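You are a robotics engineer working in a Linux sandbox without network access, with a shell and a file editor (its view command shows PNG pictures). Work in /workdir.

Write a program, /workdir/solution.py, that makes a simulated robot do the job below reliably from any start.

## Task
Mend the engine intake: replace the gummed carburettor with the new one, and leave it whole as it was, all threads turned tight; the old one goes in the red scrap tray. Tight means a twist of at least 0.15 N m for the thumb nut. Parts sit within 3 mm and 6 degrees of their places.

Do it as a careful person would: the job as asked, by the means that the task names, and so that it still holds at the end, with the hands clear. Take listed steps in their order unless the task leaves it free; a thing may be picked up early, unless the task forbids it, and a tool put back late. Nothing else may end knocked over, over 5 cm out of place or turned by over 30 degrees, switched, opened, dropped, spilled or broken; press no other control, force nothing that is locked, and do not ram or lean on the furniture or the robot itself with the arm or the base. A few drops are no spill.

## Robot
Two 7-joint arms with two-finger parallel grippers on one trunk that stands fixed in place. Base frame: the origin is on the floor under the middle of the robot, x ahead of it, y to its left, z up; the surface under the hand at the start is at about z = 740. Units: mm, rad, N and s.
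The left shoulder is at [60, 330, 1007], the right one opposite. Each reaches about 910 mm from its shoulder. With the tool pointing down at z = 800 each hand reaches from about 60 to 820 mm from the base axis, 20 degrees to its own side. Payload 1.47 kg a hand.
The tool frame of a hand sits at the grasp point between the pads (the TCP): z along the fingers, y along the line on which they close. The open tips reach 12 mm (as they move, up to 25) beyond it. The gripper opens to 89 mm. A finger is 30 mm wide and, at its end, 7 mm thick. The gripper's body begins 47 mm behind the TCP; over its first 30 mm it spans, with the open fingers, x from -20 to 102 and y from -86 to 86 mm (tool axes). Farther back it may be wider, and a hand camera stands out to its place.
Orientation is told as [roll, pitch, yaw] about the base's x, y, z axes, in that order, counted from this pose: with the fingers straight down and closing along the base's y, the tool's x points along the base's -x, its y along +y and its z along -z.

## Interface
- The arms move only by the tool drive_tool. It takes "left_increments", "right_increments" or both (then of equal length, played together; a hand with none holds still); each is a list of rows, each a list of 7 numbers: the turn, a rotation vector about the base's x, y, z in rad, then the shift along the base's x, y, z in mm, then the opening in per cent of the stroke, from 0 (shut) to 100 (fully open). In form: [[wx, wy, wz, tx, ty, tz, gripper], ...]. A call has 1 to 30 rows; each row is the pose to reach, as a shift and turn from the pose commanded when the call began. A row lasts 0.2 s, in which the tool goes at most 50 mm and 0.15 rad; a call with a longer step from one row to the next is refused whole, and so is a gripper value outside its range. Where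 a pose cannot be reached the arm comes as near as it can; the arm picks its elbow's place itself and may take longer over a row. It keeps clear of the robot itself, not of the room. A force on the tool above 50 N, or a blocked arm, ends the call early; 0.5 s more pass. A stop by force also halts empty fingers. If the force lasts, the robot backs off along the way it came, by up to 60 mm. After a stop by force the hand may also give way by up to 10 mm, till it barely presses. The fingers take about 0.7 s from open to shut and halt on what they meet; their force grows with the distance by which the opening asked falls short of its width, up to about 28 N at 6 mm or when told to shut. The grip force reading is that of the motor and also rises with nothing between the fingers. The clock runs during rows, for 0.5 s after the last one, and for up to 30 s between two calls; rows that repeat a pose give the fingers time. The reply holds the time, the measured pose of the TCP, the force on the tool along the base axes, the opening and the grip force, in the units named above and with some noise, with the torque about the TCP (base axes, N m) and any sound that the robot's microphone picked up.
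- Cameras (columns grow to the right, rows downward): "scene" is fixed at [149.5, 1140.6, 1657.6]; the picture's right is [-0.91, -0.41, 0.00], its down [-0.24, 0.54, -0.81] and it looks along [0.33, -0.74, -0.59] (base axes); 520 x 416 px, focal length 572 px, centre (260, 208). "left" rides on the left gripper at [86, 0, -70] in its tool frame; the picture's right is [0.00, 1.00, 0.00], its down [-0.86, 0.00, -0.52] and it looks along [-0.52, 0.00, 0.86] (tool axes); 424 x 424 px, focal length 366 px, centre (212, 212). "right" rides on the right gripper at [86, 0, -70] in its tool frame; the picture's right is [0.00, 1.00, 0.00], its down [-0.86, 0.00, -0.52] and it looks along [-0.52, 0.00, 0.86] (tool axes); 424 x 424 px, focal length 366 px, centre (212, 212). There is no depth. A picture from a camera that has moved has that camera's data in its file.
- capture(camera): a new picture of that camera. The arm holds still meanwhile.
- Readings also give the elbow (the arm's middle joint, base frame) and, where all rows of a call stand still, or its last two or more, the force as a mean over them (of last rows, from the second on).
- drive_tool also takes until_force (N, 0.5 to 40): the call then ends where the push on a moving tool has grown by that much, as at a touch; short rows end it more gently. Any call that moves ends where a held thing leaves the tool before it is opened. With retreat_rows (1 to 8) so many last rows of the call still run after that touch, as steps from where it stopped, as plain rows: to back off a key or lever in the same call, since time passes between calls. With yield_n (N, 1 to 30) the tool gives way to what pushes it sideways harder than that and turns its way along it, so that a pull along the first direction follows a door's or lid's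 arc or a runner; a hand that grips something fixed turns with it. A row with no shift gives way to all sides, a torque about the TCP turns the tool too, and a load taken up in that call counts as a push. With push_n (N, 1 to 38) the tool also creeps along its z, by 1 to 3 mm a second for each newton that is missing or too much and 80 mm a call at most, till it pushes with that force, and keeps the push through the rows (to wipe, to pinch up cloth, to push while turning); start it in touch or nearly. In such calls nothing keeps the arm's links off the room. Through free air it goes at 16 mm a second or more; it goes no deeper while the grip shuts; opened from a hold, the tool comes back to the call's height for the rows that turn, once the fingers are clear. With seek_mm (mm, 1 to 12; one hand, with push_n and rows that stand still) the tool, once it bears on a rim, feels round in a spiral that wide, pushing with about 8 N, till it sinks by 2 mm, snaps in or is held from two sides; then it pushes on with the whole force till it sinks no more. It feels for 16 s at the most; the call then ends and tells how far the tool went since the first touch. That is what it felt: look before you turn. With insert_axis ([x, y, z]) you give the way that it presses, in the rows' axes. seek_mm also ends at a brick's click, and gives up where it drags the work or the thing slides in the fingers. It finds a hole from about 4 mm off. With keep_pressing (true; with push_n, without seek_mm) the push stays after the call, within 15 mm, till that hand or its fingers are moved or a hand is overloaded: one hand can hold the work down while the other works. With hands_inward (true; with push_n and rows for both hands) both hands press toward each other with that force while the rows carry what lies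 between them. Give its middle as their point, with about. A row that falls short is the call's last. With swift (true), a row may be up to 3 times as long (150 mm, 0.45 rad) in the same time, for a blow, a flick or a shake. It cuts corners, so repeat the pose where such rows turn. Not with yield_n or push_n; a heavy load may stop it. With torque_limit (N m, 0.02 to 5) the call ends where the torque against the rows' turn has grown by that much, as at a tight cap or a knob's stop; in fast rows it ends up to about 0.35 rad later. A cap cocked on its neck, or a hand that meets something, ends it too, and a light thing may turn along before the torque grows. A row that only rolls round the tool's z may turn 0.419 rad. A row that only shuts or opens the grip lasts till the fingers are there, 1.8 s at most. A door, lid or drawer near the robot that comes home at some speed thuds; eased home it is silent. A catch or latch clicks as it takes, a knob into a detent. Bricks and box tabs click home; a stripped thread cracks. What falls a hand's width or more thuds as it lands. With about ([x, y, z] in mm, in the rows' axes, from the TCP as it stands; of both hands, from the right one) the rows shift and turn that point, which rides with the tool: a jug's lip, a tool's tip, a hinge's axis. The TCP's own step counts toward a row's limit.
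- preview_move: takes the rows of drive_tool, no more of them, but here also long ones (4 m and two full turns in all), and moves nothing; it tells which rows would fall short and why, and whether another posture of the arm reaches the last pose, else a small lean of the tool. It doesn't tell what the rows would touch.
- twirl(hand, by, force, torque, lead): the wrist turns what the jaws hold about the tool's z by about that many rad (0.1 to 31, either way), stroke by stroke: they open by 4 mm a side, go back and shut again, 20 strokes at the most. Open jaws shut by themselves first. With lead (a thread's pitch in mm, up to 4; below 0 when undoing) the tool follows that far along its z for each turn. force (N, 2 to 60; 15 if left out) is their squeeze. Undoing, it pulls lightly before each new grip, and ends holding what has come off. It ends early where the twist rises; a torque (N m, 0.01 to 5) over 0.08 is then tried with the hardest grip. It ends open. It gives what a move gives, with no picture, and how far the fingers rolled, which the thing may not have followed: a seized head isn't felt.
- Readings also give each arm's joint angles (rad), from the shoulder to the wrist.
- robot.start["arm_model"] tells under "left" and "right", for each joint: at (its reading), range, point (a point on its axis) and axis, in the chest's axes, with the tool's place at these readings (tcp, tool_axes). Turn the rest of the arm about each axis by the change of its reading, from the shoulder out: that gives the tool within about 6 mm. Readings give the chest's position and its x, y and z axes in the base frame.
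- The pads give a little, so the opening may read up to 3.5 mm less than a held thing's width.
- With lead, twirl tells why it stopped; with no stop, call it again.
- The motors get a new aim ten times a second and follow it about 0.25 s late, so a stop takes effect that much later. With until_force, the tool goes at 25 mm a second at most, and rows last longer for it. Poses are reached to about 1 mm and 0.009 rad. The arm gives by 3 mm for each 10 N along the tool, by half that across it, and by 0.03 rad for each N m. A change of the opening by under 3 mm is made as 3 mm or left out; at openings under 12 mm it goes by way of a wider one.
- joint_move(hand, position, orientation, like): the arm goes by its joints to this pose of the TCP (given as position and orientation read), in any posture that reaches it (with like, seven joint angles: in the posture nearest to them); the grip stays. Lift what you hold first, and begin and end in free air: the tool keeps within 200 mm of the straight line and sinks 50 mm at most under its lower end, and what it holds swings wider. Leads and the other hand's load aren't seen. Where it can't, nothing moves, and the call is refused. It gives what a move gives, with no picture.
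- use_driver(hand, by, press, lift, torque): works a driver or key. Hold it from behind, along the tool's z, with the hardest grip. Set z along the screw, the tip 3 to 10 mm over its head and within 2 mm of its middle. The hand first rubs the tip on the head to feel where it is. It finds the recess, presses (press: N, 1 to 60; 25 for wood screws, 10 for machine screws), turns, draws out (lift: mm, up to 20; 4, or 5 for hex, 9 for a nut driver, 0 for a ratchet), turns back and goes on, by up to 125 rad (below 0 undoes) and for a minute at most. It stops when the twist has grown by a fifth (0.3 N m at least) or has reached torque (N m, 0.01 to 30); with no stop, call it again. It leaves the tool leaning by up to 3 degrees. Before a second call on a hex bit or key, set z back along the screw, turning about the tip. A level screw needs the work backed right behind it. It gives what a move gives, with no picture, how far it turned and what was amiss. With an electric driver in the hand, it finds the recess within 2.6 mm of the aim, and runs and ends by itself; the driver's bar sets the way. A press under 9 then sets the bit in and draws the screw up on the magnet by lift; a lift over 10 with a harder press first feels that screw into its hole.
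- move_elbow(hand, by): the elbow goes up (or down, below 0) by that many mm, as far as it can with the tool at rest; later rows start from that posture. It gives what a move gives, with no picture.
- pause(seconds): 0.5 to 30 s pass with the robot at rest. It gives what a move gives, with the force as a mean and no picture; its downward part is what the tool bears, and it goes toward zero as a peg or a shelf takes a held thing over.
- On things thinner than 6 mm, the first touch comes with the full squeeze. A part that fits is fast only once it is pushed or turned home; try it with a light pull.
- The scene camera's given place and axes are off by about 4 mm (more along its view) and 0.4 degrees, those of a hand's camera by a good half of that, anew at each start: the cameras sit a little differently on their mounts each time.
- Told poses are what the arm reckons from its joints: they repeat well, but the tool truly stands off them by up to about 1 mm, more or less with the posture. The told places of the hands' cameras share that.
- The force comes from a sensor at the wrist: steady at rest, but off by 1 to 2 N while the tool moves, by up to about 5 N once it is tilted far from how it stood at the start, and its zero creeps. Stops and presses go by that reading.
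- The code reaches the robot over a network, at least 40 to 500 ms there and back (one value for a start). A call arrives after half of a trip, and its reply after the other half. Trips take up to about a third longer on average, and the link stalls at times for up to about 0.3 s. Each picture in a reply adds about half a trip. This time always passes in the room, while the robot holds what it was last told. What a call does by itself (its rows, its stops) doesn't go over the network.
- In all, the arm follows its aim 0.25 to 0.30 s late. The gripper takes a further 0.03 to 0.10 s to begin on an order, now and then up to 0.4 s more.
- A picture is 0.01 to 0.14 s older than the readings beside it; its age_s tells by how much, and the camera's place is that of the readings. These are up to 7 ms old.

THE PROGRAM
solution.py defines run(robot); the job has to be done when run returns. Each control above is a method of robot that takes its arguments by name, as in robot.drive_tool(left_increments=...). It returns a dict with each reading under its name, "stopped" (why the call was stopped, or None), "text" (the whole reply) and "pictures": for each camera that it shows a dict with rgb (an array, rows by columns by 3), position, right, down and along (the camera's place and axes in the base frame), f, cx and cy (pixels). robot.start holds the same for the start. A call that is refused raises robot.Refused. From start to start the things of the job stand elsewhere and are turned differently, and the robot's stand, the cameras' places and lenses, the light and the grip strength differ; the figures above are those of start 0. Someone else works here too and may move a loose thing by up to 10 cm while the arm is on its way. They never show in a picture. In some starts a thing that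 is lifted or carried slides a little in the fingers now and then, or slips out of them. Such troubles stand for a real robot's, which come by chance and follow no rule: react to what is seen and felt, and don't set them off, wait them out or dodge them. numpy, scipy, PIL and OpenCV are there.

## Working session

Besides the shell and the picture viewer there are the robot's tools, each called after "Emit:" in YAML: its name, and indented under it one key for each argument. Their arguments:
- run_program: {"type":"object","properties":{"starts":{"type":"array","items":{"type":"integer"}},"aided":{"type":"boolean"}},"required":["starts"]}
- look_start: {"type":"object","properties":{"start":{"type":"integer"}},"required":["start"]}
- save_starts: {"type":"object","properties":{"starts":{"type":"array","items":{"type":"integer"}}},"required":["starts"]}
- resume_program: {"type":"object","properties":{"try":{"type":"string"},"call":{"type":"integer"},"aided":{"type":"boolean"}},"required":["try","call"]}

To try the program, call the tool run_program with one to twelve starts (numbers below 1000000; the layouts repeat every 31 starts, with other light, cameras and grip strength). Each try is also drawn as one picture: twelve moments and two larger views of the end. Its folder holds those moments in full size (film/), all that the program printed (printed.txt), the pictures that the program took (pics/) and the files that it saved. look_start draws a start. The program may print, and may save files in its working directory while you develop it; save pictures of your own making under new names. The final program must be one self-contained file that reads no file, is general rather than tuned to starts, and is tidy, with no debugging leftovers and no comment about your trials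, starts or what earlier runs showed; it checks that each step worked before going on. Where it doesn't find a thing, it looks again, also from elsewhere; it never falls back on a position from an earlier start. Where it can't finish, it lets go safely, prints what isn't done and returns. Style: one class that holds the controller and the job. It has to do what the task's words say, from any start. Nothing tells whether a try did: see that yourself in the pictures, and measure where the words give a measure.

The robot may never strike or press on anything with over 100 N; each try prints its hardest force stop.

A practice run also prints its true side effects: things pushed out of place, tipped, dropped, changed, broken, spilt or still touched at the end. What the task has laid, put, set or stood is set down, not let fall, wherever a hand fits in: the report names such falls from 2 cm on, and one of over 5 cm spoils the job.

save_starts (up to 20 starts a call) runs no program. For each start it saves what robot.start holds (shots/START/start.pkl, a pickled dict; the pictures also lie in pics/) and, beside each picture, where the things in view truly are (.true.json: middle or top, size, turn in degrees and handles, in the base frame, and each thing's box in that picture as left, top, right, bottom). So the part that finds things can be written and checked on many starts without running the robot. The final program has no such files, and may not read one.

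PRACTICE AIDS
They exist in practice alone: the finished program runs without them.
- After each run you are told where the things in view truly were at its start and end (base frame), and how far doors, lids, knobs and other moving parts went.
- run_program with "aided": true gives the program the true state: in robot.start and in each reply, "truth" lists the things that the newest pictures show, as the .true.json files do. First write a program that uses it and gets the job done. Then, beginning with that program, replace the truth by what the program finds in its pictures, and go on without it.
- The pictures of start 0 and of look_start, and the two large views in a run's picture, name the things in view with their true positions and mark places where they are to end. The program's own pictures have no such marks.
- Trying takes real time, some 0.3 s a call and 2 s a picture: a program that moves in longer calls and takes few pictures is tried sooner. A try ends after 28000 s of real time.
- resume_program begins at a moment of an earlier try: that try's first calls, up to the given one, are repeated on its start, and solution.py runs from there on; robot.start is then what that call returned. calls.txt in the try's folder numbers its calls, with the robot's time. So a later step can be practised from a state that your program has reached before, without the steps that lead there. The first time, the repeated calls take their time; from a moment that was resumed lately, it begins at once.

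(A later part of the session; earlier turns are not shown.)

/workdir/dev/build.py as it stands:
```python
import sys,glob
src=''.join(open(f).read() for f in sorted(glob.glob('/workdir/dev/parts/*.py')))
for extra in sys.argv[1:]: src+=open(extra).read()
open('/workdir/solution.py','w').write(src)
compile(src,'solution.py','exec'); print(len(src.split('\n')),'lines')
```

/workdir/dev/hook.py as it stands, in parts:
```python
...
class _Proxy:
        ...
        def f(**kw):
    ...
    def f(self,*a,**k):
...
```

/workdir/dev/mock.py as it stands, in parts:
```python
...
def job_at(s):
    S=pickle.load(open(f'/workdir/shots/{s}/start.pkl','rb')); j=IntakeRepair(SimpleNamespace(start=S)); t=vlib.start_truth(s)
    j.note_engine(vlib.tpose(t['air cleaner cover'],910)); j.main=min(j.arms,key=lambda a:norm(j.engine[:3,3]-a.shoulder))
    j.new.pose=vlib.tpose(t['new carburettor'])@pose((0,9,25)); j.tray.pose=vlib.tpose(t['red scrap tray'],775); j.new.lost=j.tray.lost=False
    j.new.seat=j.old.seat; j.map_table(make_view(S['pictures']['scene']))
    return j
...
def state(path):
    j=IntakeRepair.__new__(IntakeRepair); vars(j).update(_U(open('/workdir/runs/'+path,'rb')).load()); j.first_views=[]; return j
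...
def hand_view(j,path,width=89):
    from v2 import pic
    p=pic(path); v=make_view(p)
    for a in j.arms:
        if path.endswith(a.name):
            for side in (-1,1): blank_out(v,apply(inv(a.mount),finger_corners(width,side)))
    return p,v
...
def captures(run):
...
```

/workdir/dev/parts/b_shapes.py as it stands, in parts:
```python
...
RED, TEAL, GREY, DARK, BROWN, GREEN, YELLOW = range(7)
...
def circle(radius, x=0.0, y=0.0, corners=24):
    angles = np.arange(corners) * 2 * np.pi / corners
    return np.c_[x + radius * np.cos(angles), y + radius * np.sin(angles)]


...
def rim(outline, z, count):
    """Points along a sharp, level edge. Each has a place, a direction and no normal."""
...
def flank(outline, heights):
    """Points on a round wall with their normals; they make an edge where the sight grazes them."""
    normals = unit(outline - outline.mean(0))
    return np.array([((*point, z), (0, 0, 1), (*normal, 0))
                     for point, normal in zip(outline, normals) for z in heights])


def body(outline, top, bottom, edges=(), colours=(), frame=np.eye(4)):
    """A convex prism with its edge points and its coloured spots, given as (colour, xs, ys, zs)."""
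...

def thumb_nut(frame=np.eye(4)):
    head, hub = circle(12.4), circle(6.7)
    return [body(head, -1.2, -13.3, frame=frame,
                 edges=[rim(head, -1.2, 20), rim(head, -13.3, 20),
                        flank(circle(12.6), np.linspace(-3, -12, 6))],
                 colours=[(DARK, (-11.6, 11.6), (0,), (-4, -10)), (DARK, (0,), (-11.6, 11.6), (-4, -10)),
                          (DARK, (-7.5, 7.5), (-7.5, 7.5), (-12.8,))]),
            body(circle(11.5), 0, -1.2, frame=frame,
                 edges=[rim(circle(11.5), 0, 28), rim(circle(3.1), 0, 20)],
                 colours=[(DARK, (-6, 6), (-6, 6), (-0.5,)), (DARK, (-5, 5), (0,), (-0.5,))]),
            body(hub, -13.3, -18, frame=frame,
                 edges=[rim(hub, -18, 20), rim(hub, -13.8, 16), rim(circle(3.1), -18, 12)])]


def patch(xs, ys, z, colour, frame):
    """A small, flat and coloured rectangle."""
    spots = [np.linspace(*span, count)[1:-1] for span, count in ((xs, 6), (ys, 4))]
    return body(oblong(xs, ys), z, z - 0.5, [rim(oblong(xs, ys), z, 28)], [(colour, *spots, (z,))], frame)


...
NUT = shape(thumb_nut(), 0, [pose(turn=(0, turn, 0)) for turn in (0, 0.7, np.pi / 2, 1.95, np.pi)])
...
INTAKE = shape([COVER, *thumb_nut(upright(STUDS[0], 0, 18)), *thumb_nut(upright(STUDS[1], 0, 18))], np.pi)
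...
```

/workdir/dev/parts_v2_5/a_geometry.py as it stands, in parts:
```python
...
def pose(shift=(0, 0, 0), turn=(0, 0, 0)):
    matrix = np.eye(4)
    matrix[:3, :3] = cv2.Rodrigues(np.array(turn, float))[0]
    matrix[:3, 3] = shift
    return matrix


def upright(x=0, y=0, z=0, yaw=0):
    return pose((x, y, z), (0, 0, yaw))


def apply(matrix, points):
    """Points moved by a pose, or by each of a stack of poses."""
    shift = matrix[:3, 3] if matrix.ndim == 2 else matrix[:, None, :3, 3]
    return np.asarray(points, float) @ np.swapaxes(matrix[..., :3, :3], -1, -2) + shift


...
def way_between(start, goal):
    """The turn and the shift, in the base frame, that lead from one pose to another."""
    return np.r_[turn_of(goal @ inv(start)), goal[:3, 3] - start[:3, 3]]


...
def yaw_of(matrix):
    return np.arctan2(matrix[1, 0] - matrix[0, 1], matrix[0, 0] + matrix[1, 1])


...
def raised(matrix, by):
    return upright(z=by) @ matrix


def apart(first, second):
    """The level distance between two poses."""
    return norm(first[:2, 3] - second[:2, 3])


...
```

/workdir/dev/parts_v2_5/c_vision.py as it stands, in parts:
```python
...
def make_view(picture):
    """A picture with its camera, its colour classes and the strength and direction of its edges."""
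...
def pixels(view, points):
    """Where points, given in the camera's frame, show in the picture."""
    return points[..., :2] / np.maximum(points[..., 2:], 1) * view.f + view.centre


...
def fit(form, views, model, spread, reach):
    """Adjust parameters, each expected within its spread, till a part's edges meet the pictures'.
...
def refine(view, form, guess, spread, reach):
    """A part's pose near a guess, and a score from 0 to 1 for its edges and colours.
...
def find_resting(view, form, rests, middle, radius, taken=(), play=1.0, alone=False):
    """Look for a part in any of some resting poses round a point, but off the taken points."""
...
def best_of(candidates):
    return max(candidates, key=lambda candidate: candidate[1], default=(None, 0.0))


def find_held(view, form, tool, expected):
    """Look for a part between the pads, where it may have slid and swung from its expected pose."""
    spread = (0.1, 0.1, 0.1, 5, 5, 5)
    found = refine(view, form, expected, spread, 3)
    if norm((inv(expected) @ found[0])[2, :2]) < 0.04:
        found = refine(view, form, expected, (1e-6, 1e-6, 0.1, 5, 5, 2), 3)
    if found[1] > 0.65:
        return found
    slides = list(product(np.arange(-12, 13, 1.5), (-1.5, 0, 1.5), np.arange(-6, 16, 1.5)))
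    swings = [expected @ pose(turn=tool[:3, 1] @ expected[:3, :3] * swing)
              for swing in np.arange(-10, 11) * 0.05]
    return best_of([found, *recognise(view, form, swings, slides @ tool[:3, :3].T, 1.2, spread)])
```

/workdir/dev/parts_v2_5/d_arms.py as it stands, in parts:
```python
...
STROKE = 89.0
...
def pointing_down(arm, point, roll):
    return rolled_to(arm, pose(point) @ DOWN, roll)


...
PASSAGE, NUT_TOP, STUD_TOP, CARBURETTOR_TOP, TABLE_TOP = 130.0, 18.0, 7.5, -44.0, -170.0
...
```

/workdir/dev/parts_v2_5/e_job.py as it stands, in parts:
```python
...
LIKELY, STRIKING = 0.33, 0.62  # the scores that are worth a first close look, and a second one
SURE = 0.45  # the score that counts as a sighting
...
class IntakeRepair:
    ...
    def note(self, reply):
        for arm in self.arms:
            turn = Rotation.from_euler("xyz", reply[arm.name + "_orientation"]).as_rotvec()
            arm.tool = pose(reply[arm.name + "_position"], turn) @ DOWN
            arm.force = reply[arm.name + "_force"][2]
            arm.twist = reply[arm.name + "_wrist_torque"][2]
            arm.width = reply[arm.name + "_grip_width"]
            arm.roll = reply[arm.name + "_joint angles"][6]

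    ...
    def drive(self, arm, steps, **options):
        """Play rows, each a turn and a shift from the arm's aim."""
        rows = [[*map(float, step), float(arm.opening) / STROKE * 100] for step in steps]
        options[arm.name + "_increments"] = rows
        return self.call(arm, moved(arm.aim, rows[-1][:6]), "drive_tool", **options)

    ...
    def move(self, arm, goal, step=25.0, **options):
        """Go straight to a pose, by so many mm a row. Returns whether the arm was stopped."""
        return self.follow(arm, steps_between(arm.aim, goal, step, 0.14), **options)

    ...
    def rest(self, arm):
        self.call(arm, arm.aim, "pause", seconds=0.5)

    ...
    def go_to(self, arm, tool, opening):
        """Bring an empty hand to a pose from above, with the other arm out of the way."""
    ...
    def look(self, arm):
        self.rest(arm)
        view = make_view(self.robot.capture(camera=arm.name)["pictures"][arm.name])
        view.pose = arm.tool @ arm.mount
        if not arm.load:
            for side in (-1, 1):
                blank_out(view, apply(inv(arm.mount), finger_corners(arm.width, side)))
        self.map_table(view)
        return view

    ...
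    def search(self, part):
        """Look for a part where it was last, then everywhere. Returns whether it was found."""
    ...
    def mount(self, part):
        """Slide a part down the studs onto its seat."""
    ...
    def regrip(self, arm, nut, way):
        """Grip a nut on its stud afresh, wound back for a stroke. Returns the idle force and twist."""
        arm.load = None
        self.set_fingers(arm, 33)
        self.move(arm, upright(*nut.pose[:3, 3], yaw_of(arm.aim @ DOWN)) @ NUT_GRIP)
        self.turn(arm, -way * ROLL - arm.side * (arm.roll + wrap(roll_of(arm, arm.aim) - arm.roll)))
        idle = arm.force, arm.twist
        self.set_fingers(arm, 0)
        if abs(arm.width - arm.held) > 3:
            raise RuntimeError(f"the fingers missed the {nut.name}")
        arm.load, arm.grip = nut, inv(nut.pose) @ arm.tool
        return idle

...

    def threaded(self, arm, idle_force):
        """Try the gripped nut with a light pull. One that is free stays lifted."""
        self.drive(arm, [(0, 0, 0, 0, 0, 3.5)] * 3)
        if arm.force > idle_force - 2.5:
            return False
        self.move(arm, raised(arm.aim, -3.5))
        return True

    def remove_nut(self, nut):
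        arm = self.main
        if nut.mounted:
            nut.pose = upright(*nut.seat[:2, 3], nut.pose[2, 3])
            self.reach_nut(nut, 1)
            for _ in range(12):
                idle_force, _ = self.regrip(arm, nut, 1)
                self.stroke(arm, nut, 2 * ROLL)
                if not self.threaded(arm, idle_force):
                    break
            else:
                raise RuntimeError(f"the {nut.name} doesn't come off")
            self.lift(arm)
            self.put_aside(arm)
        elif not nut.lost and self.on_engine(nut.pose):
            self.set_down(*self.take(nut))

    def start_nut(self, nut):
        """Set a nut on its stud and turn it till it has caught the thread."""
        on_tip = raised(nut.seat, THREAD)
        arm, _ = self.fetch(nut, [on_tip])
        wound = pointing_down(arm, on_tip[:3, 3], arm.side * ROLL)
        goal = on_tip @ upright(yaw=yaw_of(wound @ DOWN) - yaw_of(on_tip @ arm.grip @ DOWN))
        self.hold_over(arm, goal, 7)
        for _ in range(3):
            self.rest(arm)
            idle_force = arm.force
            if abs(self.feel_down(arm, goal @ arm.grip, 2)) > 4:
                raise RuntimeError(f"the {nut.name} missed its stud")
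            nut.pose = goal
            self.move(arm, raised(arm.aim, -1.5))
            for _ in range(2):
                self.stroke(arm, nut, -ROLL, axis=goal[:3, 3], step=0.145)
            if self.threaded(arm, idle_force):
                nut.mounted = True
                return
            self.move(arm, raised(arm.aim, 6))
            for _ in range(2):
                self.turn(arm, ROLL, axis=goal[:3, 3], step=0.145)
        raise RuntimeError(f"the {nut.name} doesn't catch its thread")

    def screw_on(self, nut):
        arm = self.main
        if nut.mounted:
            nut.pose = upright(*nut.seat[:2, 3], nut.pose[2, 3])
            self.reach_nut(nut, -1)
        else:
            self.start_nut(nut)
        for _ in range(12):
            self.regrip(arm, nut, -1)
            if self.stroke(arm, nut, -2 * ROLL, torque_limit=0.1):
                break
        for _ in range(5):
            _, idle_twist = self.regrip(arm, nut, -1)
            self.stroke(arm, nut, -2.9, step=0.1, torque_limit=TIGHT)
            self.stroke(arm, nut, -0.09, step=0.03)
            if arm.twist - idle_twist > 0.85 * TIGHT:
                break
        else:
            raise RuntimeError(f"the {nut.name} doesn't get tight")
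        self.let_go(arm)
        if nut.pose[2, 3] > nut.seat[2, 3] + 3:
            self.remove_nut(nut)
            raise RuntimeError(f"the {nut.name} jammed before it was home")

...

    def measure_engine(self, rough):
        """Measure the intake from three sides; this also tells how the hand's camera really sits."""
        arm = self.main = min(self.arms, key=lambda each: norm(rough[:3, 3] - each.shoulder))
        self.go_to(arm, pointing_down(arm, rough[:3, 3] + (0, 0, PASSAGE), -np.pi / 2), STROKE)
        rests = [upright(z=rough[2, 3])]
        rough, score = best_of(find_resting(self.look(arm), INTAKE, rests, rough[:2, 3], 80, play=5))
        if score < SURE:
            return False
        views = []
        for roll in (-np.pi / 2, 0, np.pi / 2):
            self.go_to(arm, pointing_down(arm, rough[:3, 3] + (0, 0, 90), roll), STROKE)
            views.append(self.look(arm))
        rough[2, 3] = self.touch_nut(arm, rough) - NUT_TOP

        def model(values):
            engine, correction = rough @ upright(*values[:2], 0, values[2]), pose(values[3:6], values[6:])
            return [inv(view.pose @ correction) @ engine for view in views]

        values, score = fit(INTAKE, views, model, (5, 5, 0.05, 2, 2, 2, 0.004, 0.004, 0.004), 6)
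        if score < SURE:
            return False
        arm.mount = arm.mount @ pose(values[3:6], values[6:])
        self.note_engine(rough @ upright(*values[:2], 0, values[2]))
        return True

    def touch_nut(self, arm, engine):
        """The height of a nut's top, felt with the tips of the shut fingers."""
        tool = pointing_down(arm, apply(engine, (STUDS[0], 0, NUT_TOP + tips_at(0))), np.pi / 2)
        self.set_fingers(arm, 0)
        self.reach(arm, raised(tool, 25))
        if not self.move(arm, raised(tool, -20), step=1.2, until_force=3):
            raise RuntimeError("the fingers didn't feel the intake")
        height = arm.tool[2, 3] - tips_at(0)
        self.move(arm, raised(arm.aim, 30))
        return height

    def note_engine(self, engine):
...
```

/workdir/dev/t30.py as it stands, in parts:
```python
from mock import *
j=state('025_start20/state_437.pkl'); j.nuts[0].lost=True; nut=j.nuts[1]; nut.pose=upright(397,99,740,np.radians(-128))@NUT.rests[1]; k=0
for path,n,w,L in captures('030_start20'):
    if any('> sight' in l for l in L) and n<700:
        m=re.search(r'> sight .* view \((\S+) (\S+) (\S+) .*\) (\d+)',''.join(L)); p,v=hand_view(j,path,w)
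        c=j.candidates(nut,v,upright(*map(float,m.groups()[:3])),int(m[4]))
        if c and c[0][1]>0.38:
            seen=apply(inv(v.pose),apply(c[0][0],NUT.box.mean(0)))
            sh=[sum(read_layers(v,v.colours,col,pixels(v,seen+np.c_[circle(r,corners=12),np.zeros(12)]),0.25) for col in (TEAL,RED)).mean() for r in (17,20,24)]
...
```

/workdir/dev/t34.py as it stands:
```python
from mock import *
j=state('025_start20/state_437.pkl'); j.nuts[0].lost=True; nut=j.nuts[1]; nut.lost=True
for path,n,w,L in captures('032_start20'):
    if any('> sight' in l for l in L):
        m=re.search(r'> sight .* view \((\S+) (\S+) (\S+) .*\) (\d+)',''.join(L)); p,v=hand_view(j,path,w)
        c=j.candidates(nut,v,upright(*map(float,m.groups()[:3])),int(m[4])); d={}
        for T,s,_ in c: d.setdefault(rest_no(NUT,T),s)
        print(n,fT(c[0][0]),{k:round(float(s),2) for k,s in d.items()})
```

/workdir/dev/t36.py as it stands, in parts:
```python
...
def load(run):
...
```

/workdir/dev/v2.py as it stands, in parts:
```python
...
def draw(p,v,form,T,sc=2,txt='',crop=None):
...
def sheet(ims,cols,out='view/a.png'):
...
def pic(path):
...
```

```bash
cd /workdir/dev; cat > t38.py <<'E'
from mock import *
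from v2 import pic,sheet,draw
import pickle
cases=[]
for run in sorted(glob.glob('/workdir/runs/02[45]_*')+glob.glob('/workdir/runs/033_*')):
    run=run.split('/')[-1]; sts=sorted(glob.glob('/workdir/runs/'+run+'/state_*.pkl'),key=lambda f:int(f[:-4].split('_')[-1]))
    if len(sts)<8: continue
    j=state(run+'/'+sts[-1].split('/')[-1]); a=j.main
    for path,n,w,L in captures(run):
        if 23<w<27 and L and 'find_held' in L[0]:
            m=re.search(r'find_held \((\S+) (\S+) (\S+) y(\S+)',L[0]); p=pic(path); v=make_view(p)
            nominal=np.eye(4); nominal[:3,:3]=j0=np.array([[0,1,0],[-0.857,0,-0.515],[-0.515,0,0.857]]).T; nominal[:3,:3]=Rotation.from_matrix(j0).as_matrix(); nominal[:3,3]=(86,0,-70)
            tool=v.pose@inv(nominal); v.pose=tool@a.mount
            cases.append((run,n,p,v,tool,upright(*map(float,m.groups()[:3]),np.radians(float(m[4])))))
def ev(F,show=False):
    R=[]
    for run,n,p,v,tool,T in cases:
        G,s=refine(v,F,T,(0.1,0.1,0.1,5,5,5),3); H,s2=refine(v,F,T,(1e-6,1e-6,0.1,5,5,2),3)
        R.append((*np.degrees(G[:3,2]@tool[:3,:3])[:2],s,s2,*(inv(tool)@H)[:3,3]))
        if show: print(run,n,np.round(R[-1],2))
    R=np.array(R); return R.mean(0),R.std(0)
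if __name__=='__main__':
    print(*ev(NUT,True))
    ims=[]
    for run,n,p,v,tool,T in cases[-6:-3]:
        T,s=refine(v,NUT,T,(1e-6,1e-6,0.1,5,5,2),3); c=(pixels(v,apply(inv(v.pose)@T,(0,0,-9)))*5).astype(int)
        im=np.pad(draw(p,v,NUT,T,5,''),((300,300),(300,300),(0,0))); ims.append(im[c[1]:c[1]+600,c[0]:c[0]+600])
    sheet(ims,3,'/workdir/view/a.png')
E
python3 t38.py
```

```text
024_start11 337 [ 2.08 -0.79  0.83  0.72 -0.92 -0.2  11.24]
024_start11 399 [ 2.09  0.26  0.87  0.78 -0.11 -0.04 10.77]
024_start13 292 [ 2.53 -0.09  0.85  0.77 -0.06  0.16 10.2 ]
024_start13 354 [ 2.23 -0.14  0.83  0.77 -0.04  0.13 10.75]
024_start7 288 [ 1.98  0.28  0.89  0.82 -0.26  0.   10.97]
024_start7 350 [ 2.08  1.02  0.88  0.78 -0.76  0.08 10.89]
025_start15 309 [ 2.34 -1.15  0.83  0.73 -0.2  -0.07 11.2 ]
025_start15 382 [ 2.27 -0.57  0.82  0.73 -0.42 -0.02 10.84]
025_start16 299 [ 2.42 -0.68  0.85  0.72 -0.04  0.09 10.73]
025_start16 361 [ 2.3  -0.6   0.86  0.76 -0.37  0.17 10.72]
025_start21 267 [ 1.96  0.18  0.68  0.66 -1.7   0.14 12.71]
025_start21 345 [ 2.19 -0.12  0.73  0.66 -0.98  0.18 12.31]
025_start23 275 [ 1.67 -1.02  0.83  0.7  -0.55  0.05 10.99]
025_start23 353 [ 2.22 -0.17  0.84  0.77 -0.28  0.16 10.3 ]
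025_start24 312 [ 2.04 -0.2   0.83  0.81 -0.67 -0.1  10.01]
025_start24 373 [ 2.43  0.58  0.83  0.75 -0.24  0.16 10.44]
025_start25 289 [ 1.91 -1.09  0.81  0.71 -0.61 -0.1  11.21]
025_start25 351 [ 2.33 -0.27  0.83  0.73  0.13 -0.05 10.55]
033_start26 267 [ 2.26  0.36  0.82  0.73 -0.27 -0.04 10.84]
033_start26 329 [ 2.12 -0.18  0.81  0.75 -0.76 -0.02 11.48]
033_start27 290 [ 2.79  0.08  0.82  0.75 -0.23  0.07 10.71]
033_start27 358 [ 2.09  0.05  0.82  0.74  0.6   0.   10.26]
033_start30 290 [ 2.04 -1.13  0.83  0.76 -0.18 -0.   11.08]
033_start30 351 [ 2.4  -0.46  0.85  0.76 -0.27  0.11 10.72]
033_start31 294 [ 2.69  0.39  0.79  0.66 -1.69  0.01 11.97]
033_start31 356 [ 2.36 -0.33  0.76  0.67 -1.71 -0.   11.21]
033_start33 290 [ 2.42 -0.53  0.86  0.77  0.29  0.18 10.92]
033_start33 361 [ 1.91 -1.47  0.83  0.75  0.52 -0.03 10.48]
033_start35 309 [ 2.59 -1.18  0.85  0.72 -0.03 -0.08 10.82]
033_start35 373 [ 2.16 -1.28  0.85  0.75 -0.37 -0.18 10.59]
033_start35 425 [ 2.31 -0.36  0.84  0.76 -0.71  0.05 10.91]
033_start35 481 [ 2.35 -0.08  0.88  0.76 -0.23  0.04 11.21]
[ 2.24 -0.33  0.83  0.74 -0.41  0.03 10.94] [0.24 0.59 0.04 0.04 0.55 0.1  0.56]
```

View /workdir/view/a.png

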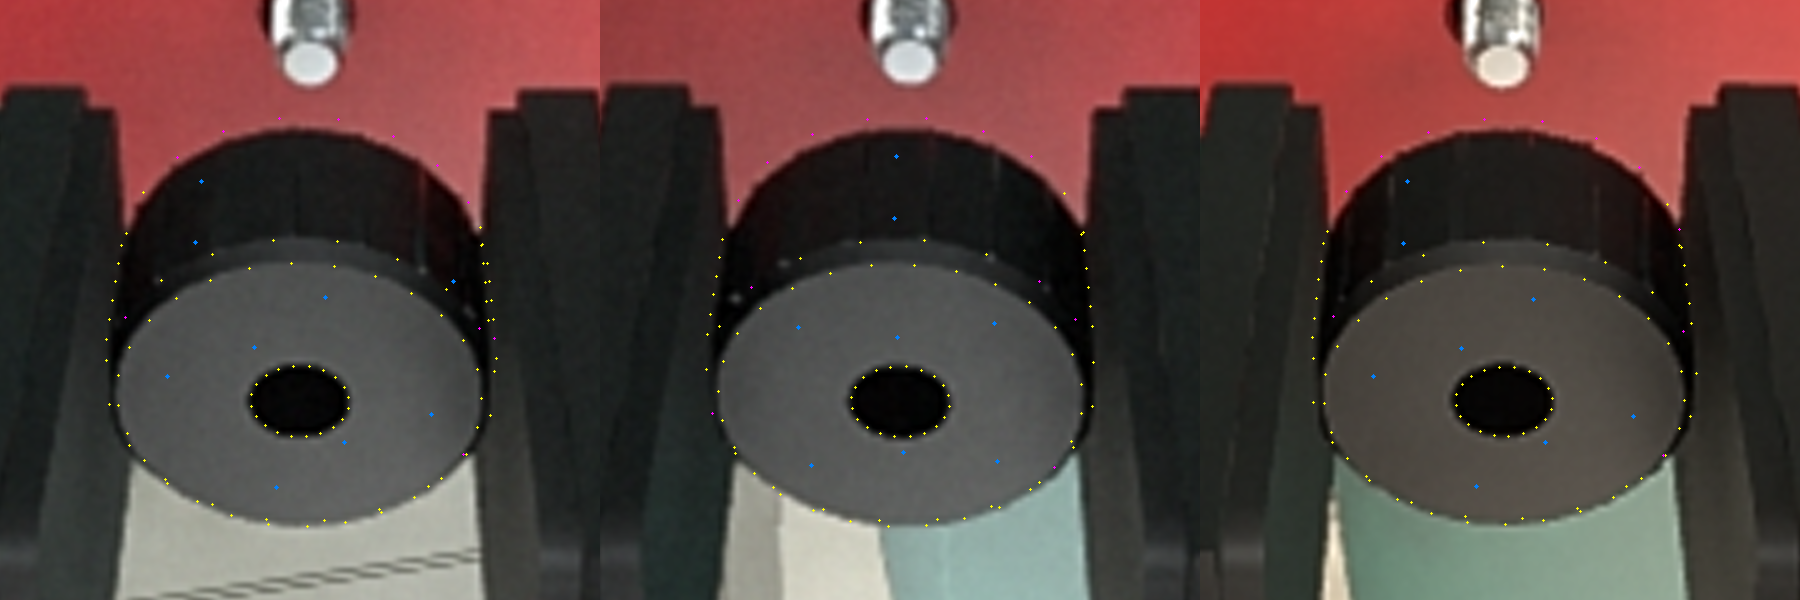

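```bash
cd /workdir/dev; python3 - <<'E'
p='parts/b_shapes.py'; s=open(p).read()
old=s[s.index('def thumb_nut'):s.index('def patch')]
new='''def thumb_nut(frame=np.eye(4)):
    head, face, hub, bore = circle(12.4), circle(11.5), circle(6.7), circle(3.1)
    return [body(head, -1.2, -12.3, frame=frame,
                 edges=[rim(head, -1.2, 20), rim(head, -12.3, 20),
                        flank(circle(12.5), np.linspace(-3, -11.5, 6))],
                 colours=[(DARK, (-11.6, 11.6), (0,), (-4, -10)), (DARK, (0,), (-11.6, 11.6), (-4, -10))]),
            body(face, 0, -13.3, frame=frame, edges=[rim(face, 0, 28), rim(bore, 0, 20)],
                 colours=[(DARK, (-6, 6), (-6, 6), (-0.5,)), (DARK, (-5, 5), (0,), (-0.5,)),
                          (DARK, (-7.5, 7.5), (-7.5, 7.5), (-12.8,))]),
            body(hub, -13.3, -18, frame=frame,
                 edges=[rim(hub, -18, 20), rim(hub, -13.8, 16), rim(bore, -18, 12)])]


'''
s=s.replace(old,new); open(p,'w').write(s)
E
(python3 t38.py | tail -1 > /tmp/o1 & python3 t34.py > /tmp/o2; wait); cat /tmp/o1 /tmp/o2; python3 t30.py
```

```text
[ 1.33 -0.31  0.86  0.81 -0.27  0.02 10.8 ] [0.21 0.6  0.05 0.04 0.43 0.1  0.49]
442 (388 -8 760 y-1 t0) {0: 0.85, 4: 0.46, 1: 0.46, 2: 0.45, 3: 0.38}
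454 (397 102 758 y-136 t40) {1: 0.72, 3: 0.55, 2: 0.48, 0: 0.37, 4: 0.36}
459 (397 102 759 y-136 t40) {1: 0.75, 3: 0.3, 0: 0.29, 4: 0.27, 2: 0.26}
471 (400 102 753 y-127 t90) {2: 0.67, 3: 0.38, 1: 0.35, 4: 0.31, 0: 0.3}
476 (401 103 754 y-128 t90) {2: 0.76, 0: 0.44, 1: 0.41, 3: 0.37, 4: 0.31}
488 (398 100 741 y90 t180) {4: 0.81, 0: 0.73, 1: 0.49, 2: 0.45, 3: 0.38}
493 (399 100 742 y153 t180) {4: 0.86, 0: 0.66, 1: 0.5, 2: 0.44, 3: 0.36}
505 (381 126 755 y-122 t90) {2: 0.64, 0: 0.53, 4: 0.42, 1: 0.41, 3: 0.4}
510 (380 125 753 y-122 t90) {2: 0.67, 1: 0.37, 4: 0.36, 3: 0.35, 0: 0.34}
522 (379 122 760 y-126 t40) {1: 0.73, 3: 0.34, 2: 0.34, 4: 0.26, 0: 0.25}
527 (379 121 758 y-126 t40) {1: 0.7, 3: 0.54, 2: 0.44, 0: 0.34, 4: 0.32}
539 (381 124 760 y4 t0) {0: 0.83, 4: 0.55, 2: 0.52, 1: 0.43, 3: 0.38}
545 (380 120 761 y-1 t0) {0: 0.82, 1: 0.47, 2: 0.46, 3: 0.4, 4: 0.37}
442 (388 -9 759 y6 t0) 0.88 [1. 1. 1.]
454 (397 101 758 y-133 t40) 0.71 [1. 1. 1.]
459 (397 101 759 y-134 t40) 0.77 [1. 1. 1.]
469 (399 102 759 y-131 t40) 0.84 [1. 1. 1.]
475 (397 101 759 y-133 t40) 0.74 [1. 1. 1.]
502 (525 -14 751 y-82 t112) 0.43 [0.67 0.67 0.67]
507 (504 2 757 y157 t112) 0.39 [0.58 0.67 0.67]
521 (396 98 758 y-134 t40) 0.47 [1. 1. 1.]
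552 (819 -195 757 y-20 t0) 0.41 [0. 0. 0.]
591 (885 -332 740 y139 t180) 0.44 [0. 0. 0.]
602 (736 -23 740 y180 t180) 0.41 [0.   0.   0.17]
607 (738 -26 759 y20 t0) 0.40 [0. 0. 0.]
626 (393 97 758 y-128 t40) 0.80 [0.88 0.88 0.88]
639 (399 102 759 y-131 t40) 0.80 [1. 1. 1.]
645 (397 101 759 y-133 t40) 0.71 [1. 1. 1.]
691 (396 99 758 y-133 t40) 0.67 [1. 1. 1.]
```

```bash
cd /workdir/dev; cat > t39.py <<'E'
from t36 import *
rng=np.random.default_rng(int(sys.argv[1])); SP=(5, 5, 0.05, 2, 2, 2, 0.004, 0.004, 0.004)
runs=[r.split('/')[-1] for r in sorted(glob.glob('/workdir/runs/033_*')+glob.glob('/workdir/runs/025_*'))][int(sys.argv[1])::2]
tot=[]
for run in runs:
    rough0,views=load(run); base=[v.pose.copy() for v in views]
    def solve(rough,reach):
        def model(values):
            engine, correction = rough @ upright(*values[:2], 0, values[2]), pose(values[3:6], values[6:])
            return [inv(view.pose @ correction) @ engine for view in views]
        values,score=fit(INTAKE, views, model, SP, reach); return rough @ upright(*values[:2], 0, values[2]),score,pose(values[3:6], values[6:])
    true,s0,corr=max((solve(rough0,r) for r in (6,15,30)),key=lambda x:x[1])
    for k in range(5):
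        err=pose(rng.normal(0,4,3),rng.normal(0,0.006,3))
        for v,b in zip(views,base): v.pose=b@corr@err
        rough,_=best_of(find_resting(views[0],INTAKE,[upright(z=910)],true[:2,3],25,play=5)); rough[2,3]=true[2,3]
        res=[solve(rough,r) for r in (6,15,30)]
        ends=[best_of(find_resting(v,INTAKE,[upright(z=true[2,3])],rough[:2,3],30,play=5))[0] for v in views[::2]]
        mid=rough.copy(); mid[:2,3]=(ends[0][:2,3]+ends[1][:2,3])/2
        shift=pose((mid-ends[0])[:3,3]*(1,1,0)@views[0].pose[:3,:3])
        for v in views: v.pose=v.pose@shift
        res+=[solve(mid,r) for r in (6,15)]
        tot.append([(apart(T,true)<0.7)&(s>0.6) for T,s,_ in res])
        if not all(tot[-1]): print(run,err[:3,3].round(1),*['%.1f/%.2f'%(apart(T,true),s) for T,s,_ in res])
print(np.mean(tot,0),len(tot))
E
time (python3 t39.py 0 > /tmp/o1 & python3 t39.py 1 > /tmp/o2; wait); cat /tmp/o1 /tmp/o2
```

```text
025_start15 [ 5.2  3.8 -2.8] 5.6/0.37 3.7/0.39 1.8/0.41 0.0/0.79 0.0/0.79
025_start15 [-9.3 -0.9 -5. ] 9.8/0.31 8.0/0.31 5.8/0.36 0.0/0.79 0.0/0.79
025_start20 [-4.  -0.8 -0.6] 1.2/0.47 0.0/0.82 0.0/0.81 0.0/0.81 0.0/0.81
025_start20 [5.4 3.1 1.1] 7.6/0.35 4.8/0.35 0.0/0.81 0.0/0.81 0.0/0.81
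025_start20 [7.2 5.3 1.4] 9.0/0.32 8.5/0.33 6.3/0.38 0.0/0.82 0.0/0.81
025_start20 [-5.2  1.6  1.7] 5.7/0.37 4.3/0.37 0.9/0.48 0.0/0.81 0.0/0.81
025_start23 [6.3 5.3 2.5] 10.0/0.40 8.8/0.38 7.4/0.40 0.0/0.81 0.0/0.81
025_start23 [ 4.  -2.5  7.3] 1.0/0.49 0.0/0.81 0.0/0.80 0.0/0.81 0.0/0.81
025_start23 [0.2 8.  0.8] 7.7/0.38 6.5/0.39 4.7/0.36 0.0/0.81 0.0/0.81
025_start23 [-5.1  2.5  2.3] 6.9/0.38 0.9/0.49 0.0/0.81 0.0/0.81 0.0/0.81
025_start25 [-1.1  6.3 -1.7] 6.0/0.39 3.0/0.40 0.5/0.54 0.0/0.84 0.0/0.84
025_start25 [-9.   1.5 -2.3] 9.0/0.34 7.9/0.37 6.4/0.37 0.0/0.84 0.0/0.84
025_start25 [ 2.8 -3.   5.7] 4.5/0.36 0.0/0.84 0.0/0.84 0.0/0.84 0.0/0.84
033_start26 [3.2 3.4 0.3] 4.6/0.36 0.1/0.74 0.0/0.78 0.0/0.79 0.0/0.79
033_start26 [-5.7  1.  -2.3] 6.8/0.33 5.0/0.35 1.7/0.40 0.0/0.79 0.0/0.79
033_start26 [ 1.4  5.3 -0.1] 3.7/0.36 0.0/0.79 0.0/0.79 0.0/0.79 0.0/0.79
033_start26 [-9.5  4.9  1.4] 9.6/0.36 9.2/0.37 8.0/0.38 0.0/0.79 0.0/0.79
033_start28 [6.6 3.7 4.3] 8.1/0.38 7.6/0.38 7.1/0.38 0.0/0.80 0.0/0.80
033_start31 [-1.9  5.6  1.4] 7.3/0.38 7.1/0.37 4.4/0.36 0.0/0.80 0.0/0.80
033_start31 [-1.9  2.3 -2.7] 3.8/0.36 0.0/0.80 0.0/0.80 0.0/0.80 0.0/0.80
033_start35 [ 0.5  9.2 -3.1] 6.8/0.36 4.2/0.35 2.4/0.37 0.0/0.82 0.0/0.82
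033_start35 [-0.  -2.2 -3.5] 4.5/0.34 0.0/0.82 0.0/0.82 0.0/0.82 0.0/0.82
033_start35 [-5.  -4.7 -7.1] 10.3/0.31 7.3/0.31 2.6/0.33 0.0/0.82 0.0/0.82
[0.42 0.6  0.65 1.   1.  ] 40
025_start16 [1.4 3.3 1.3] 5.0/0.38 0.9/0.51 0.1/0.73 0.0/0.81 0.0/0.81
025_start16 [-10.8  -7.6  -0.7] 13.3/0.32 12.3/0.32 10.7/0.32 0.0/0.81 0.0/0.81
025_start21 [ 8.5 -4.4 -1.5] 11.0/0.30 10.9/0.31 7.6/0.32 0.0/0.77 0.0/0.77
025_start21 [-2.1 -6.6  0.7] 6.8/0.34 0.0/0.77 0.0/0.77 0.0/0.77 0.0/0.77
025_start21 [2.4 3.6 1.3] 4.3/0.38 0.0/0.77 0.0/0.77 0.0/0.77 0.0/0.77
025_start24 [-3.2  3.   1. ] 0.6/0.53 0.0/0.80 0.0/0.80 0.0/0.80 0.0/0.80
025_start24 [ 3.5  2.7 -2.6] 4.0/0.37 0.0/0.80 0.0/0.80 0.0/0.80 0.0/0.80
025_start65 [ 3.5  1.  -0.4] 4.0/0.36 0.1/0.82 0.1/0.82 0.1/0.82 0.1/0.82
025_start65 [-0.5  2.7  4.9] 2.2/0.39 0.0/0.82 0.0/0.82 0.0/0.82 0.0/0.82
025_start65 [ 7.  -0.4 -2.8] 7.5/0.33 5.1/0.34 0.0/0.82 0.0/0.82 0.0/0.82
033_start27 [ 6.1 -6.1 -9.9] 11.9/0.32 11.5/0.33 10.3/0.33 0.0/0.78 0.0/0.78
033_start27 [-5.   2.4 -3.4] 4.4/0.36 0.0/0.78 0.0/0.78 0.0/0.78 0.0/0.78
033_start27 [ 0.  -4.5 -4.4] 7.2/0.33 0.0/0.77 0.0/0.78 0.0/0.78 0.0/0.78
033_start30 [-6.7  3.3 -2.3] 6.8/0.32 0.9/0.48 0.0/0.79 0.0/0.79 0.0/0.79
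033_start33 [ 2.   0.6 -3.7] 3.0/0.35 0.0/0.81 0.0/0.81 0.0/0.81 0.0/0.81
033_start33 [  3.8 -10.8   0.2] 11.1/0.35 9.3/0.34 4.3/0.36 0.0/0.81 0.0/0.81
033_start33 [-2.7 -0.1 -5.1] 4.6/0.34 0.0/0.81 0.0/0.81 0.0/0.81 0.0/0.81
033_start96 [-4.6 -3.   1.4] 6.0/0.37 0.1/0.82 0.1/0.82 0.1/0.82 0.1/0.82
[0.55 0.82 0.9  1.   1.  ] 40
real	1m54.341s
user	3m37.031s
sys	0m0.362s
```

```bash
cd /workdir/dev; python3 - <<'E'
p='parts/e_job.py'; s=open(p).read()
def rep(a,b):
    global s
    assert s.count(a)==1,(a,s.count(a)); s=s.replace(a,b)
old=s[s.index('    def measure_engine'):s.index('    def touch_nut')]
rep(old,'''    def measure_engine(self, rough):
        """Measure the intake from three sides; this also tells how the hand's camera really sits."""
        arm = self.main = min(self.arms, key=lambda each: norm(rough[:3, 3] - each.shoulder))
        rests, views, places = [upright(z=rough[2, 3])], [], []
        for side, height in ((-1, PASSAGE), (-1, 90), (0, 90), (1, 90)):
            self.go_to(arm, pointing_down(arm, rough[:3, 3] + (0, 0, height), side * np.pi / 2), STROKE)
            views.append(self.look(arm))
            place, score = best_of(find_resting(views[-1], INTAKE, rests, rough[:2, 3], 80, play=5))
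            if score < SURE:
                return False
            places.append(place)
            rough = places[0].copy()
        rough[:2, 3] = (places[1] + places[3])[:2, 3] / 2  # from opposite sides the errors cancel
        rough[2, 3] = self.touch_nut(arm, rough) - NUT_TOP
        offset = pose((rough - places[1])[:2, 3] @ views[1].pose[:2, :3])

        def engine_and_correction(values):
            return rough @ upright(*values[:2], 0, values[2]), offset @ pose(values[3:6], values[6:])

        def model(values):
            engine, correction = engine_and_correction(values)
            return [inv(view.pose @ correction) @ engine for view in views[1:]]

        values, score = fit(INTAKE, views[1:], model, (5, 5, 0.05, 2, 2, 2, 0.004, 0.004, 0.004), 10)
        if score < STRIKING:
            return False
        engine, correction = engine_and_correction(values)
        arm.mount = arm.mount @ correction
        self.note_engine(engine)
        return True

''')
old=s[s.index('    def threaded'):s.index('    def remove_nut(')]
rep(old,'''    def threaded(self, arm):
        """Try the gripped nut with a light pull. One that is free rises, and stays lifted."""
        height = arm.tool[2, 3]
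        self.drive(arm, [(0, 0, 0, 0, 0, height + 4 - arm.aim[2, 3])] * 3)
        if arm.tool[2, 3] > height + 1.5:
            return False
        self.move(arm, raised(arm.aim, height - arm.aim[2, 3]))
        return True

''')
rep('Returns the idle force and twist."""','Returns the idle twist."""')
rep('        idle = arm.force, arm.twist\n','        idle = arm.twist\n')
rep('                idle_force, _ = self.regrip(arm, nut, 1)\n','                self.regrip(arm, nut, 1)\n')
rep('if not self.threaded(arm, idle_force):','if not self.threaded(arm):')
rep('''            self.rest(arm)
            idle_force = arm.force
''','')
rep('if self.threaded(arm, idle_force):','if self.threaded(arm):')
rep('_, idle_twist = self.regrip','idle_twist = self.regrip')
rep('            arm.force = reply[arm.name + "_force"][2]\n','')
open(p,'w').write(s)
p='parts/c_vision.py'; s=open(p).read()
rep('[2, :2]) < 0.04:','[2, :2]) < max(0.04, 0.8 / form.box[1, 0]):')
open(p,'w').write(s)
E
grep -n 'force' parts/e_job.py | head -30; sed -n '/def regrip/,/def screw_on/p' parts/e_job.py; grep -n '#1[0-9][0-9] \|#[5-9][0-9] ' ../runs/033_start26/log.txt | grep -A14 -m1 'regrip' | cut -c1-200
```

```text
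111:    def feel_down(self, arm, goal, force):
113:        if not self.move(arm, raised(goal, 6), until_force=force + 3):
114:            self.move(arm, raised(goal, -10), step=1.2, until_force=force)
476:        self.reach(arm, tool, until_force=5)
491:        if self.move(arm, goal, until_force=12):
538:        self.reach(arm, raised(place @ arm.grip, gap), until_force=5)
548:        stopped = self.move(arm, raised(arm.aim, -12), step=1.2, until_force=4)
596:        self.reach(arm, tool, until_force=5)
737:        if not self.move(arm, raised(tool, -20), step=1.2, until_force=3):
    def regrip(self, arm, nut, way):
        """Grip a nut on its stud afresh, wound back for a stroke. Returns the idle twist."""
        arm.load = None
        self.set_fingers(arm, 33)
        self.move(arm, upright(*nut.pose[:3, 3], yaw_of(arm.aim @ DOWN)) @ NUT_GRIP)
        self.turn(arm, -way * ROLL - arm.side * (arm.roll + wrap(roll_of(arm, arm.aim) - arm.roll)))
        idle = arm.twist
        self.set_fingers(arm, 0)
        if abs(arm.width - arm.held) > 3:
            raise RuntimeError(f"the fingers missed the {nut.name}")
        arm.load, arm.grip = nut, inv(nut.pose) @ arm.tool
        return idle

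    def stroke(self, arm, nut, angle, **options):
        """Turn the gripped nut and follow its thread. Returns whether the twist stopped it."""
        before = arm.roll
        stopped = self.turn(arm, angle, angle * PITCH / (2 * np.pi), **options)
        turned = arm.side * (arm.roll - before) if stopped else angle
        nut.pose = raised(nut.pose, turned * PITCH / (2 * np.pi))
        return stopped

    def threaded(self, arm):
        """Try the gripped nut with a light pull. One that is free rises, and stays lifted."""
        height = arm.tool[2, 3]
        self.drive(arm, [(0, 0, 0, 0, 0, height + 4 - arm.aim[2, 3])] * 3)
        if arm.tool[2, 3] > height + 1.5:
            return False
        self.move(arm, raised(arm.aim, height - arm.aim[2, 3]))
        return True

    def remove_nut(self, nut):
        arm = self.main
        if nut.mounted:
            nut.pose = upright(*nut.seat[:2, 3], nut.pose[2, 3])
            self.reach_nut(nut, 1)
            for _ in range(12):
                self.regrip(arm, nut, 1)
                self.stroke(arm, nut, 2 * ROLL)
                if not self.threaded(arm):
                    break
            else:
                raise RuntimeError(f"the {nut.name} doesn't come off")
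            self.lift(arm)
            self.put_aside(arm)
        elif not nut.lost and self.on_engine(nut.pose):
            self.set_down(*self.take(nut))

    def start_nut(self, nut):
        """Set a nut on its stud and turn it till it has caught the thread."""
        on_tip = raised(nut.seat, THREAD)
        arm, _ = self.fetch(nut, [on_tip])
        wound = pointing_down(arm, on_tip[:3, 3], arm.side * ROLL)
        goal = on_tip @ upright(yaw=yaw_of(wound @ DOWN) - yaw_of(on_tip @ arm.grip @ DOWN))
        self.hold_over(arm, goal, 7)
        for _ in range(3):
            if abs(self.feel_down(arm, goal @ arm.grip, 2)) > 4:
                raise RuntimeError(f"the {nut.name} missed its stud")
            nut.pose = goal
            self.move(arm, raised(arm.aim, -1.5))
            for _ in range(2):
                self.stroke(arm, nut, -ROLL, axis=goal[:3, 3], step=0.145)
            if self.threaded(arm):
                nut.mounted = True
                return
            self.move(arm, raised(arm.aim, 6))
            for _ in range(2):
                self.turn(arm, ROLL, axis=goal[:3, 3], step=0.145)
        raise RuntimeError(f"the {nut.name} doesn't catch its thread")

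    def screw_on(self, nut):
93:  94.4 #52   > regrip left first thumb nut 1
94:  95.6 #53    . drive l 1  [570.1, 52.6, 941.0] [0.004, -0.002, -0.843] F [-0.2, 0.0, 0.2] T 0.0 w 32.9 q -0.798 2.555 
95:  96.6 #54    . drive l 1  [570.0, 52.6, 940.8] [0.002, -0.002, -0.843] F [0.1, 0.0, 0.0] T 0.0 w 32.9 q -0.798 2.555 
96: 100.1 #55    . drive l 14  [570.8, 52.5, 940.4] [0.004, 0.0, -0.157] F [0.0, -0.1, 0.2] T 0.0 w 32.9 q 0.084 -2.775 
97: 101.3 #56    . drive l 1  [570.9, 52.3, 940.7] [0.003, 0.0, -0.154] F [0.1, -0.2, 0.4] T 0.0 w 24.8 q 0.082 -2.772 
98: 101.3 #56   < regrip [0.20,0.00]
99: 105.0 #57   . drive l 14  [570.4, 52.2, 941.2] [0.002, -0.002, -0.843] F [-0.1, -0.4, 0.0] T 0.02 w 24.5 q -0.805 2.552 
100: 105.0 #57   > threaded left 0.20
101: 106.3 #58    . drive l 3  [570.4, 52.2, 941.2] [0.004, -0.002, -0.841] F [2.4, -1.2, -7.6] T 0.02 w 24.5 q -0.805 2.555 
102: 108.1 #59    . drive l 1  [570.4, 52.2, 941.2] [0.004, -0.002, -0.841] F [-0.4, -0.2, 0.1] T 0.02 w 24.5 q -0.805 2.555 
103: 108.1 #59   < threaded True
104: 108.1 #59   > regrip left first thumb nut 1
105: 110.0 #60    . drive l 1  [569.9, 52.7, 941.3] [-0.002, 0.0, -0.842] F [0.0, -0.3, 0.3] T 0.0 w 33.6 q -0.803 2.552 
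106: 111.0 #61    . drive l 1  [570.0, 52.7, 941.5] [-0.002, 0.0, -0.842] F [0.1, -0.2, 0.2] T 0.0 w 33.6 q -0.803 2.552 
107: 114.6 #62    . drive l 14  [570.3, 52.1, 941.2] [0.002, -0.002, -0.161] F [0.0, 0.1, -0.4] T -0.01 w 33.6 q 0.066 -2.784 
```

```bash
cd /workdir/dev; sed -i 's/height + 4 - arm.aim\[2, 3\]/height + 3.5 - arm.aim[2, 3]/; s/if arm.tool\[2, 3\] > height + 1.5:/if arm.tool[2, 3] > height + 1.3:/' parts/e_job.py; cat > t40.py <<'E'
from t36 import *
for run in ('033_start96','033_start28','033_start35','033_start31'):
    rough,_=load(run); j=job_at(0); j.engine=None; C=iter(captures(run)[:4]); z=rough[2,3]+18
    j.go_to=lambda *a:None; j.touch_nut=lambda *a:z
    j.look=lambda arm:hand_view(j,next(C)[0])[1]
    m0=[a.mount.copy() for a in j.arms]; t0=time.time()
    print(run,j.measure_engine(upright(5,9,1)@rough),j.engine[:3,3],np.degrees(yaw_of(j.engine)).round(2),[way_between(np.eye(4),inv(m)@a.mount).round(4).tolist() for m,a in zip(m0,j.arms) if a is j.main],round(time.time()-t0,1))
E
python3 t40.py; timeout 500 python3 t8.py 2>&1 | cut -c1-200 | grep -c 'FAIL\|LOOP\|Error'
```

```text
033_start96 True [679.34 270.91 909.94] 89.86 [[-0.0039, -0.0029, -0.0018, -4.7469, 0.575, -0.9927]] 2.6
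033_start28 True [618.96 -70.64 909.94] 90.11 [[-0.0033, -0.0025, -0.0004, 4.4643, -2.1469, -2.3472]] 3.0
033_start35 True [ 671.7  -120.32  910.94] 89.86 [[-0.0047, 0.0001, 0.0003, -0.9773, 0.6252, -3.1032]] 2.7
033_start31 True [619.78 130.2  909.64] 90.18 [[-0.0066, -0.0033, -0.0024, 0.9344, -0.0535, -2.2989]] 2.9
1
```

```bash
cd /workdir/dev; cat t8.py; timeout 500 python3 t8.py 2>&1 | cut -c1-260 | tail -8
```

```text
from mock import *
for s in range(int(sys.argv[1]),31,2):
    j=job_at(s); t0=time.time(); o='%2d %s'%(s,j.main.name[0]); j.surveyed=True
    for p in (j.new,j.tray): j.bare|=(norm(CELLS-p.pose[:2,3],axis=2)<100)&(CELLS[...,0]>230)
    for n in j.nuts: o+=play(j,n,[])
    o+=play(j,j.cleaner,[])
    j.old.pose=j.old.seat; j.old.mounted=True; j.old.lost=False
    o+=' OLD'+play(j,j.old,tray_places(j))+' NEW'+play(j,j.new,[j.new.seat])+' CL'+play(j,j.cleaner,[j.engine])
    for n in j.nuts: o+=play(j,n,[raised(n.seat,6)])
    print(o.replace(' e0.0 0>0 r0','').replace(' w25','').replace(' w60',''),'%.1fs'%(time.time()-t0),flush=True)
Traceback (most recent call last):
  File "/workdir/dev/t8.py", line 2, in <module>
    for s in range(int(sys.argv[1]),31,2):
                       ~~~~~~~~^^^
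IndexError: list index out of range
```

```bash
cd /workdir/dev; (python3 t8.py 0 > /tmp/o1 2>&1 & python3 t8.py 1 > /tmp/o2 2>&1; wait); cat /tmp/o1 /tmp/o2 | sort -n | cut -c1-250; cd ..; python3 dev/build.py dev/hook.py; cp -r dev/parts dev/parts_v2_6
```

```text
 0 l [l 430,80] [l 440,210] [l 540,-50] OLD [l w72] NEW [l w72] CL [l] [l] [l] 20.5s
 1 r [r 480,-270] [r 490,-140] [r 590,-40] OLD [r w72 420,-40] [l w72] NEW [r w72 e0.0 10>10 r0 420,-40] [r w72] CL [r] [r] [r] 39.4s
 2 r [r 460,50] [r 570,-330] [r 440,-290] OLD [r w72 430,160] [l w72] NEW [r w72] CL [r] [r] [r] 30.2s
 3 l [l 500,190] [l 560,80] [l 430,90] OLD [l w72] NEW [l w70 e6.0 40>40 r0 420,-80] [l w72] CL [l] [l] [l] 33.4s
 4 r [r 480,-170] [r 620,-310] [r 490,-40] OLD [r w72 500,-290] [l w72 e0.0 30>30 r0] NEW [r w72 e0.0 20>20 r0 500,-290] [r w72] CL [r] [r] [r] 30.1s
 5 r [r 480,-170] [r 490,-40] [r 630,-340] OLD [r w72 490,90] [l w72] NEW [l w72 520,80] [r w72] CL [r] [r] [r] 35.0s
 6 r [r 480,-170] [r 590,-300] [r 460,-290] OLD [r w72] NEW [r w72] CL [r] [r] [r] 23.2s
 7 r [r 480,-170] [r 490,-40] [r 670,-330] OLD [r w72] NEW [l w72 e0.0 20>20 r0 510,-290] [r w72] CL [r] [r] [r] 30.1s
 8 l [l 380,30] [l 520,270] [l 390,160] OLD [l w72] NEW [l w72] CL [l] [l] [l] 21.7s
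 9 r [r 380,-70] [r 390,60] [r 440,-190] OLD [r w72 450,150] [l w72] NEW [l w72 450,150] [r w72] CL [r] [r] [r] 50.4s
10 r [r 430,-220] [r 440,-90] [r 490,-340] OLD [r w72] NEW [r w72 e0.0 10>10 r0 380,20] [r w72] CL [r] [r] [r] 30.6s
11 r [r 480,-270] [r 490,-140] [r 580,-20] OLD [r w72 420,-30] [l w72] NEW [l w72 e0.0 -20>-20 r0 390,-70] [r w72] CL [r] [r] [r] 35.7s
12 r [r 390,-40] [r 490,60] [r 570,-330] OLD [r w72 420,160] [l w72] NEW [r w72] CL [r] [r] [r] 30.7s
13 r [r 480,-170] [r 670,-330] [r 530,-290] OLD [r w72] NEW [r w72 e0.0 10>10 r0 510,-80] [r w72] CL [r] [r] [r] 32.1s
14 r [r 380,-170] [r 390,-40] [r 500,80] OLD [r w72 330,60] [l w72] NEW [r w72] CL [r] [r] [r] 41.4s
15 r [r 470,-190] [r 590,-240] [r 340,120] OLD [r w72 380,-60] [l w72] NEW [r w72] CL [r] [r] [r] 32.8s
16 r [r 490,-200] [r 610,-320] [r 430,-90] OLD [r w72 430,80] [l w72] NEW [r w72] CL [r] [r] [r] 30.2s
17 r [r 380,-70] [r 550,-220] [r 370,60] OLD [r w72 650,-290] [r w72 e2.0 40>40 r0] NEW [r w72] CL [r] [r] [r] 29.9s
18 r [r 380,30] [r 570,-230] [r 440,-190] OLD [r w72 400,-60] [l w72] NEW [r w72] CL [r] [r] [r] 36.1s
19 l [l 380,30] [l 390,160] [l 490,-100] OLD [l w72] NEW [l w72] CL [l] [l] [l] 26.7s
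20 l [l 380,30] [l 390,160] [l 480,-120] OLD [l w72] NEW [l w72] CL [l] [l] [l] 24.9s
21 l [l 430,80] [l 540,-50] [l 420,-40] OLD [l w72] NEW [l w72] CL [l] [l] [l] 30.8s
22 l [l 380,130] [l 390,260] [l 430,10] OLD [l w72] NEW [l w72] CL [l] [l] [l] 20.8s
23 r [r 520,-310] [r 390,-200] [r 400,-330] OLD [r w72] NEW [r w72] CL [r] [r] [r] 18.3s
24 r [r 430,-120] [r 440,10] [r 540,-250] OLD [r w72 470,130] [l w72] NEW [l w72 470,130] [r w72] CL [r] [r] [r] 41.3s
25 l [l 430,80] [l 440,210] [l 530,300] OLD [l w72] NEW [l w72 e0.0 10>10 r0 530,-70] [l w72] CL [l] [l] [l] 26.2s
26 l [l 490,-100] [l 560,280] [l 390,-30] OLD [l w72] NEW [l w72] CL [l] [l] [l] 23.2s
27 r [r 380,-70] [r 390,60] [r 540,-230] OLD [r w72 460,140] [l w72] NEW [r w72] CL [r] [r] [r] 37.6s
28 r [r 430,-120] [r 540,-250] [r 620,-340] OLD [r w72 390,0] [l w72] NEW [r w72] CL [r] [r] [r] 34.6s
29 r [r 480,-170] [r 490,-40] [r 590,-300] OLD [r w72 520,80] [l w72] NEW [l w72 e0.0 -30>-30 r0 470,80] [r w72] CL [r] [r] [r] 44.0s
30 r [r 430,-120] [r 440,10] [r 560,-260] OLD [r w72 470,130] [l w72] NEW [r w72] CL [r] [r] [r] 40.1s
1649 lines
```

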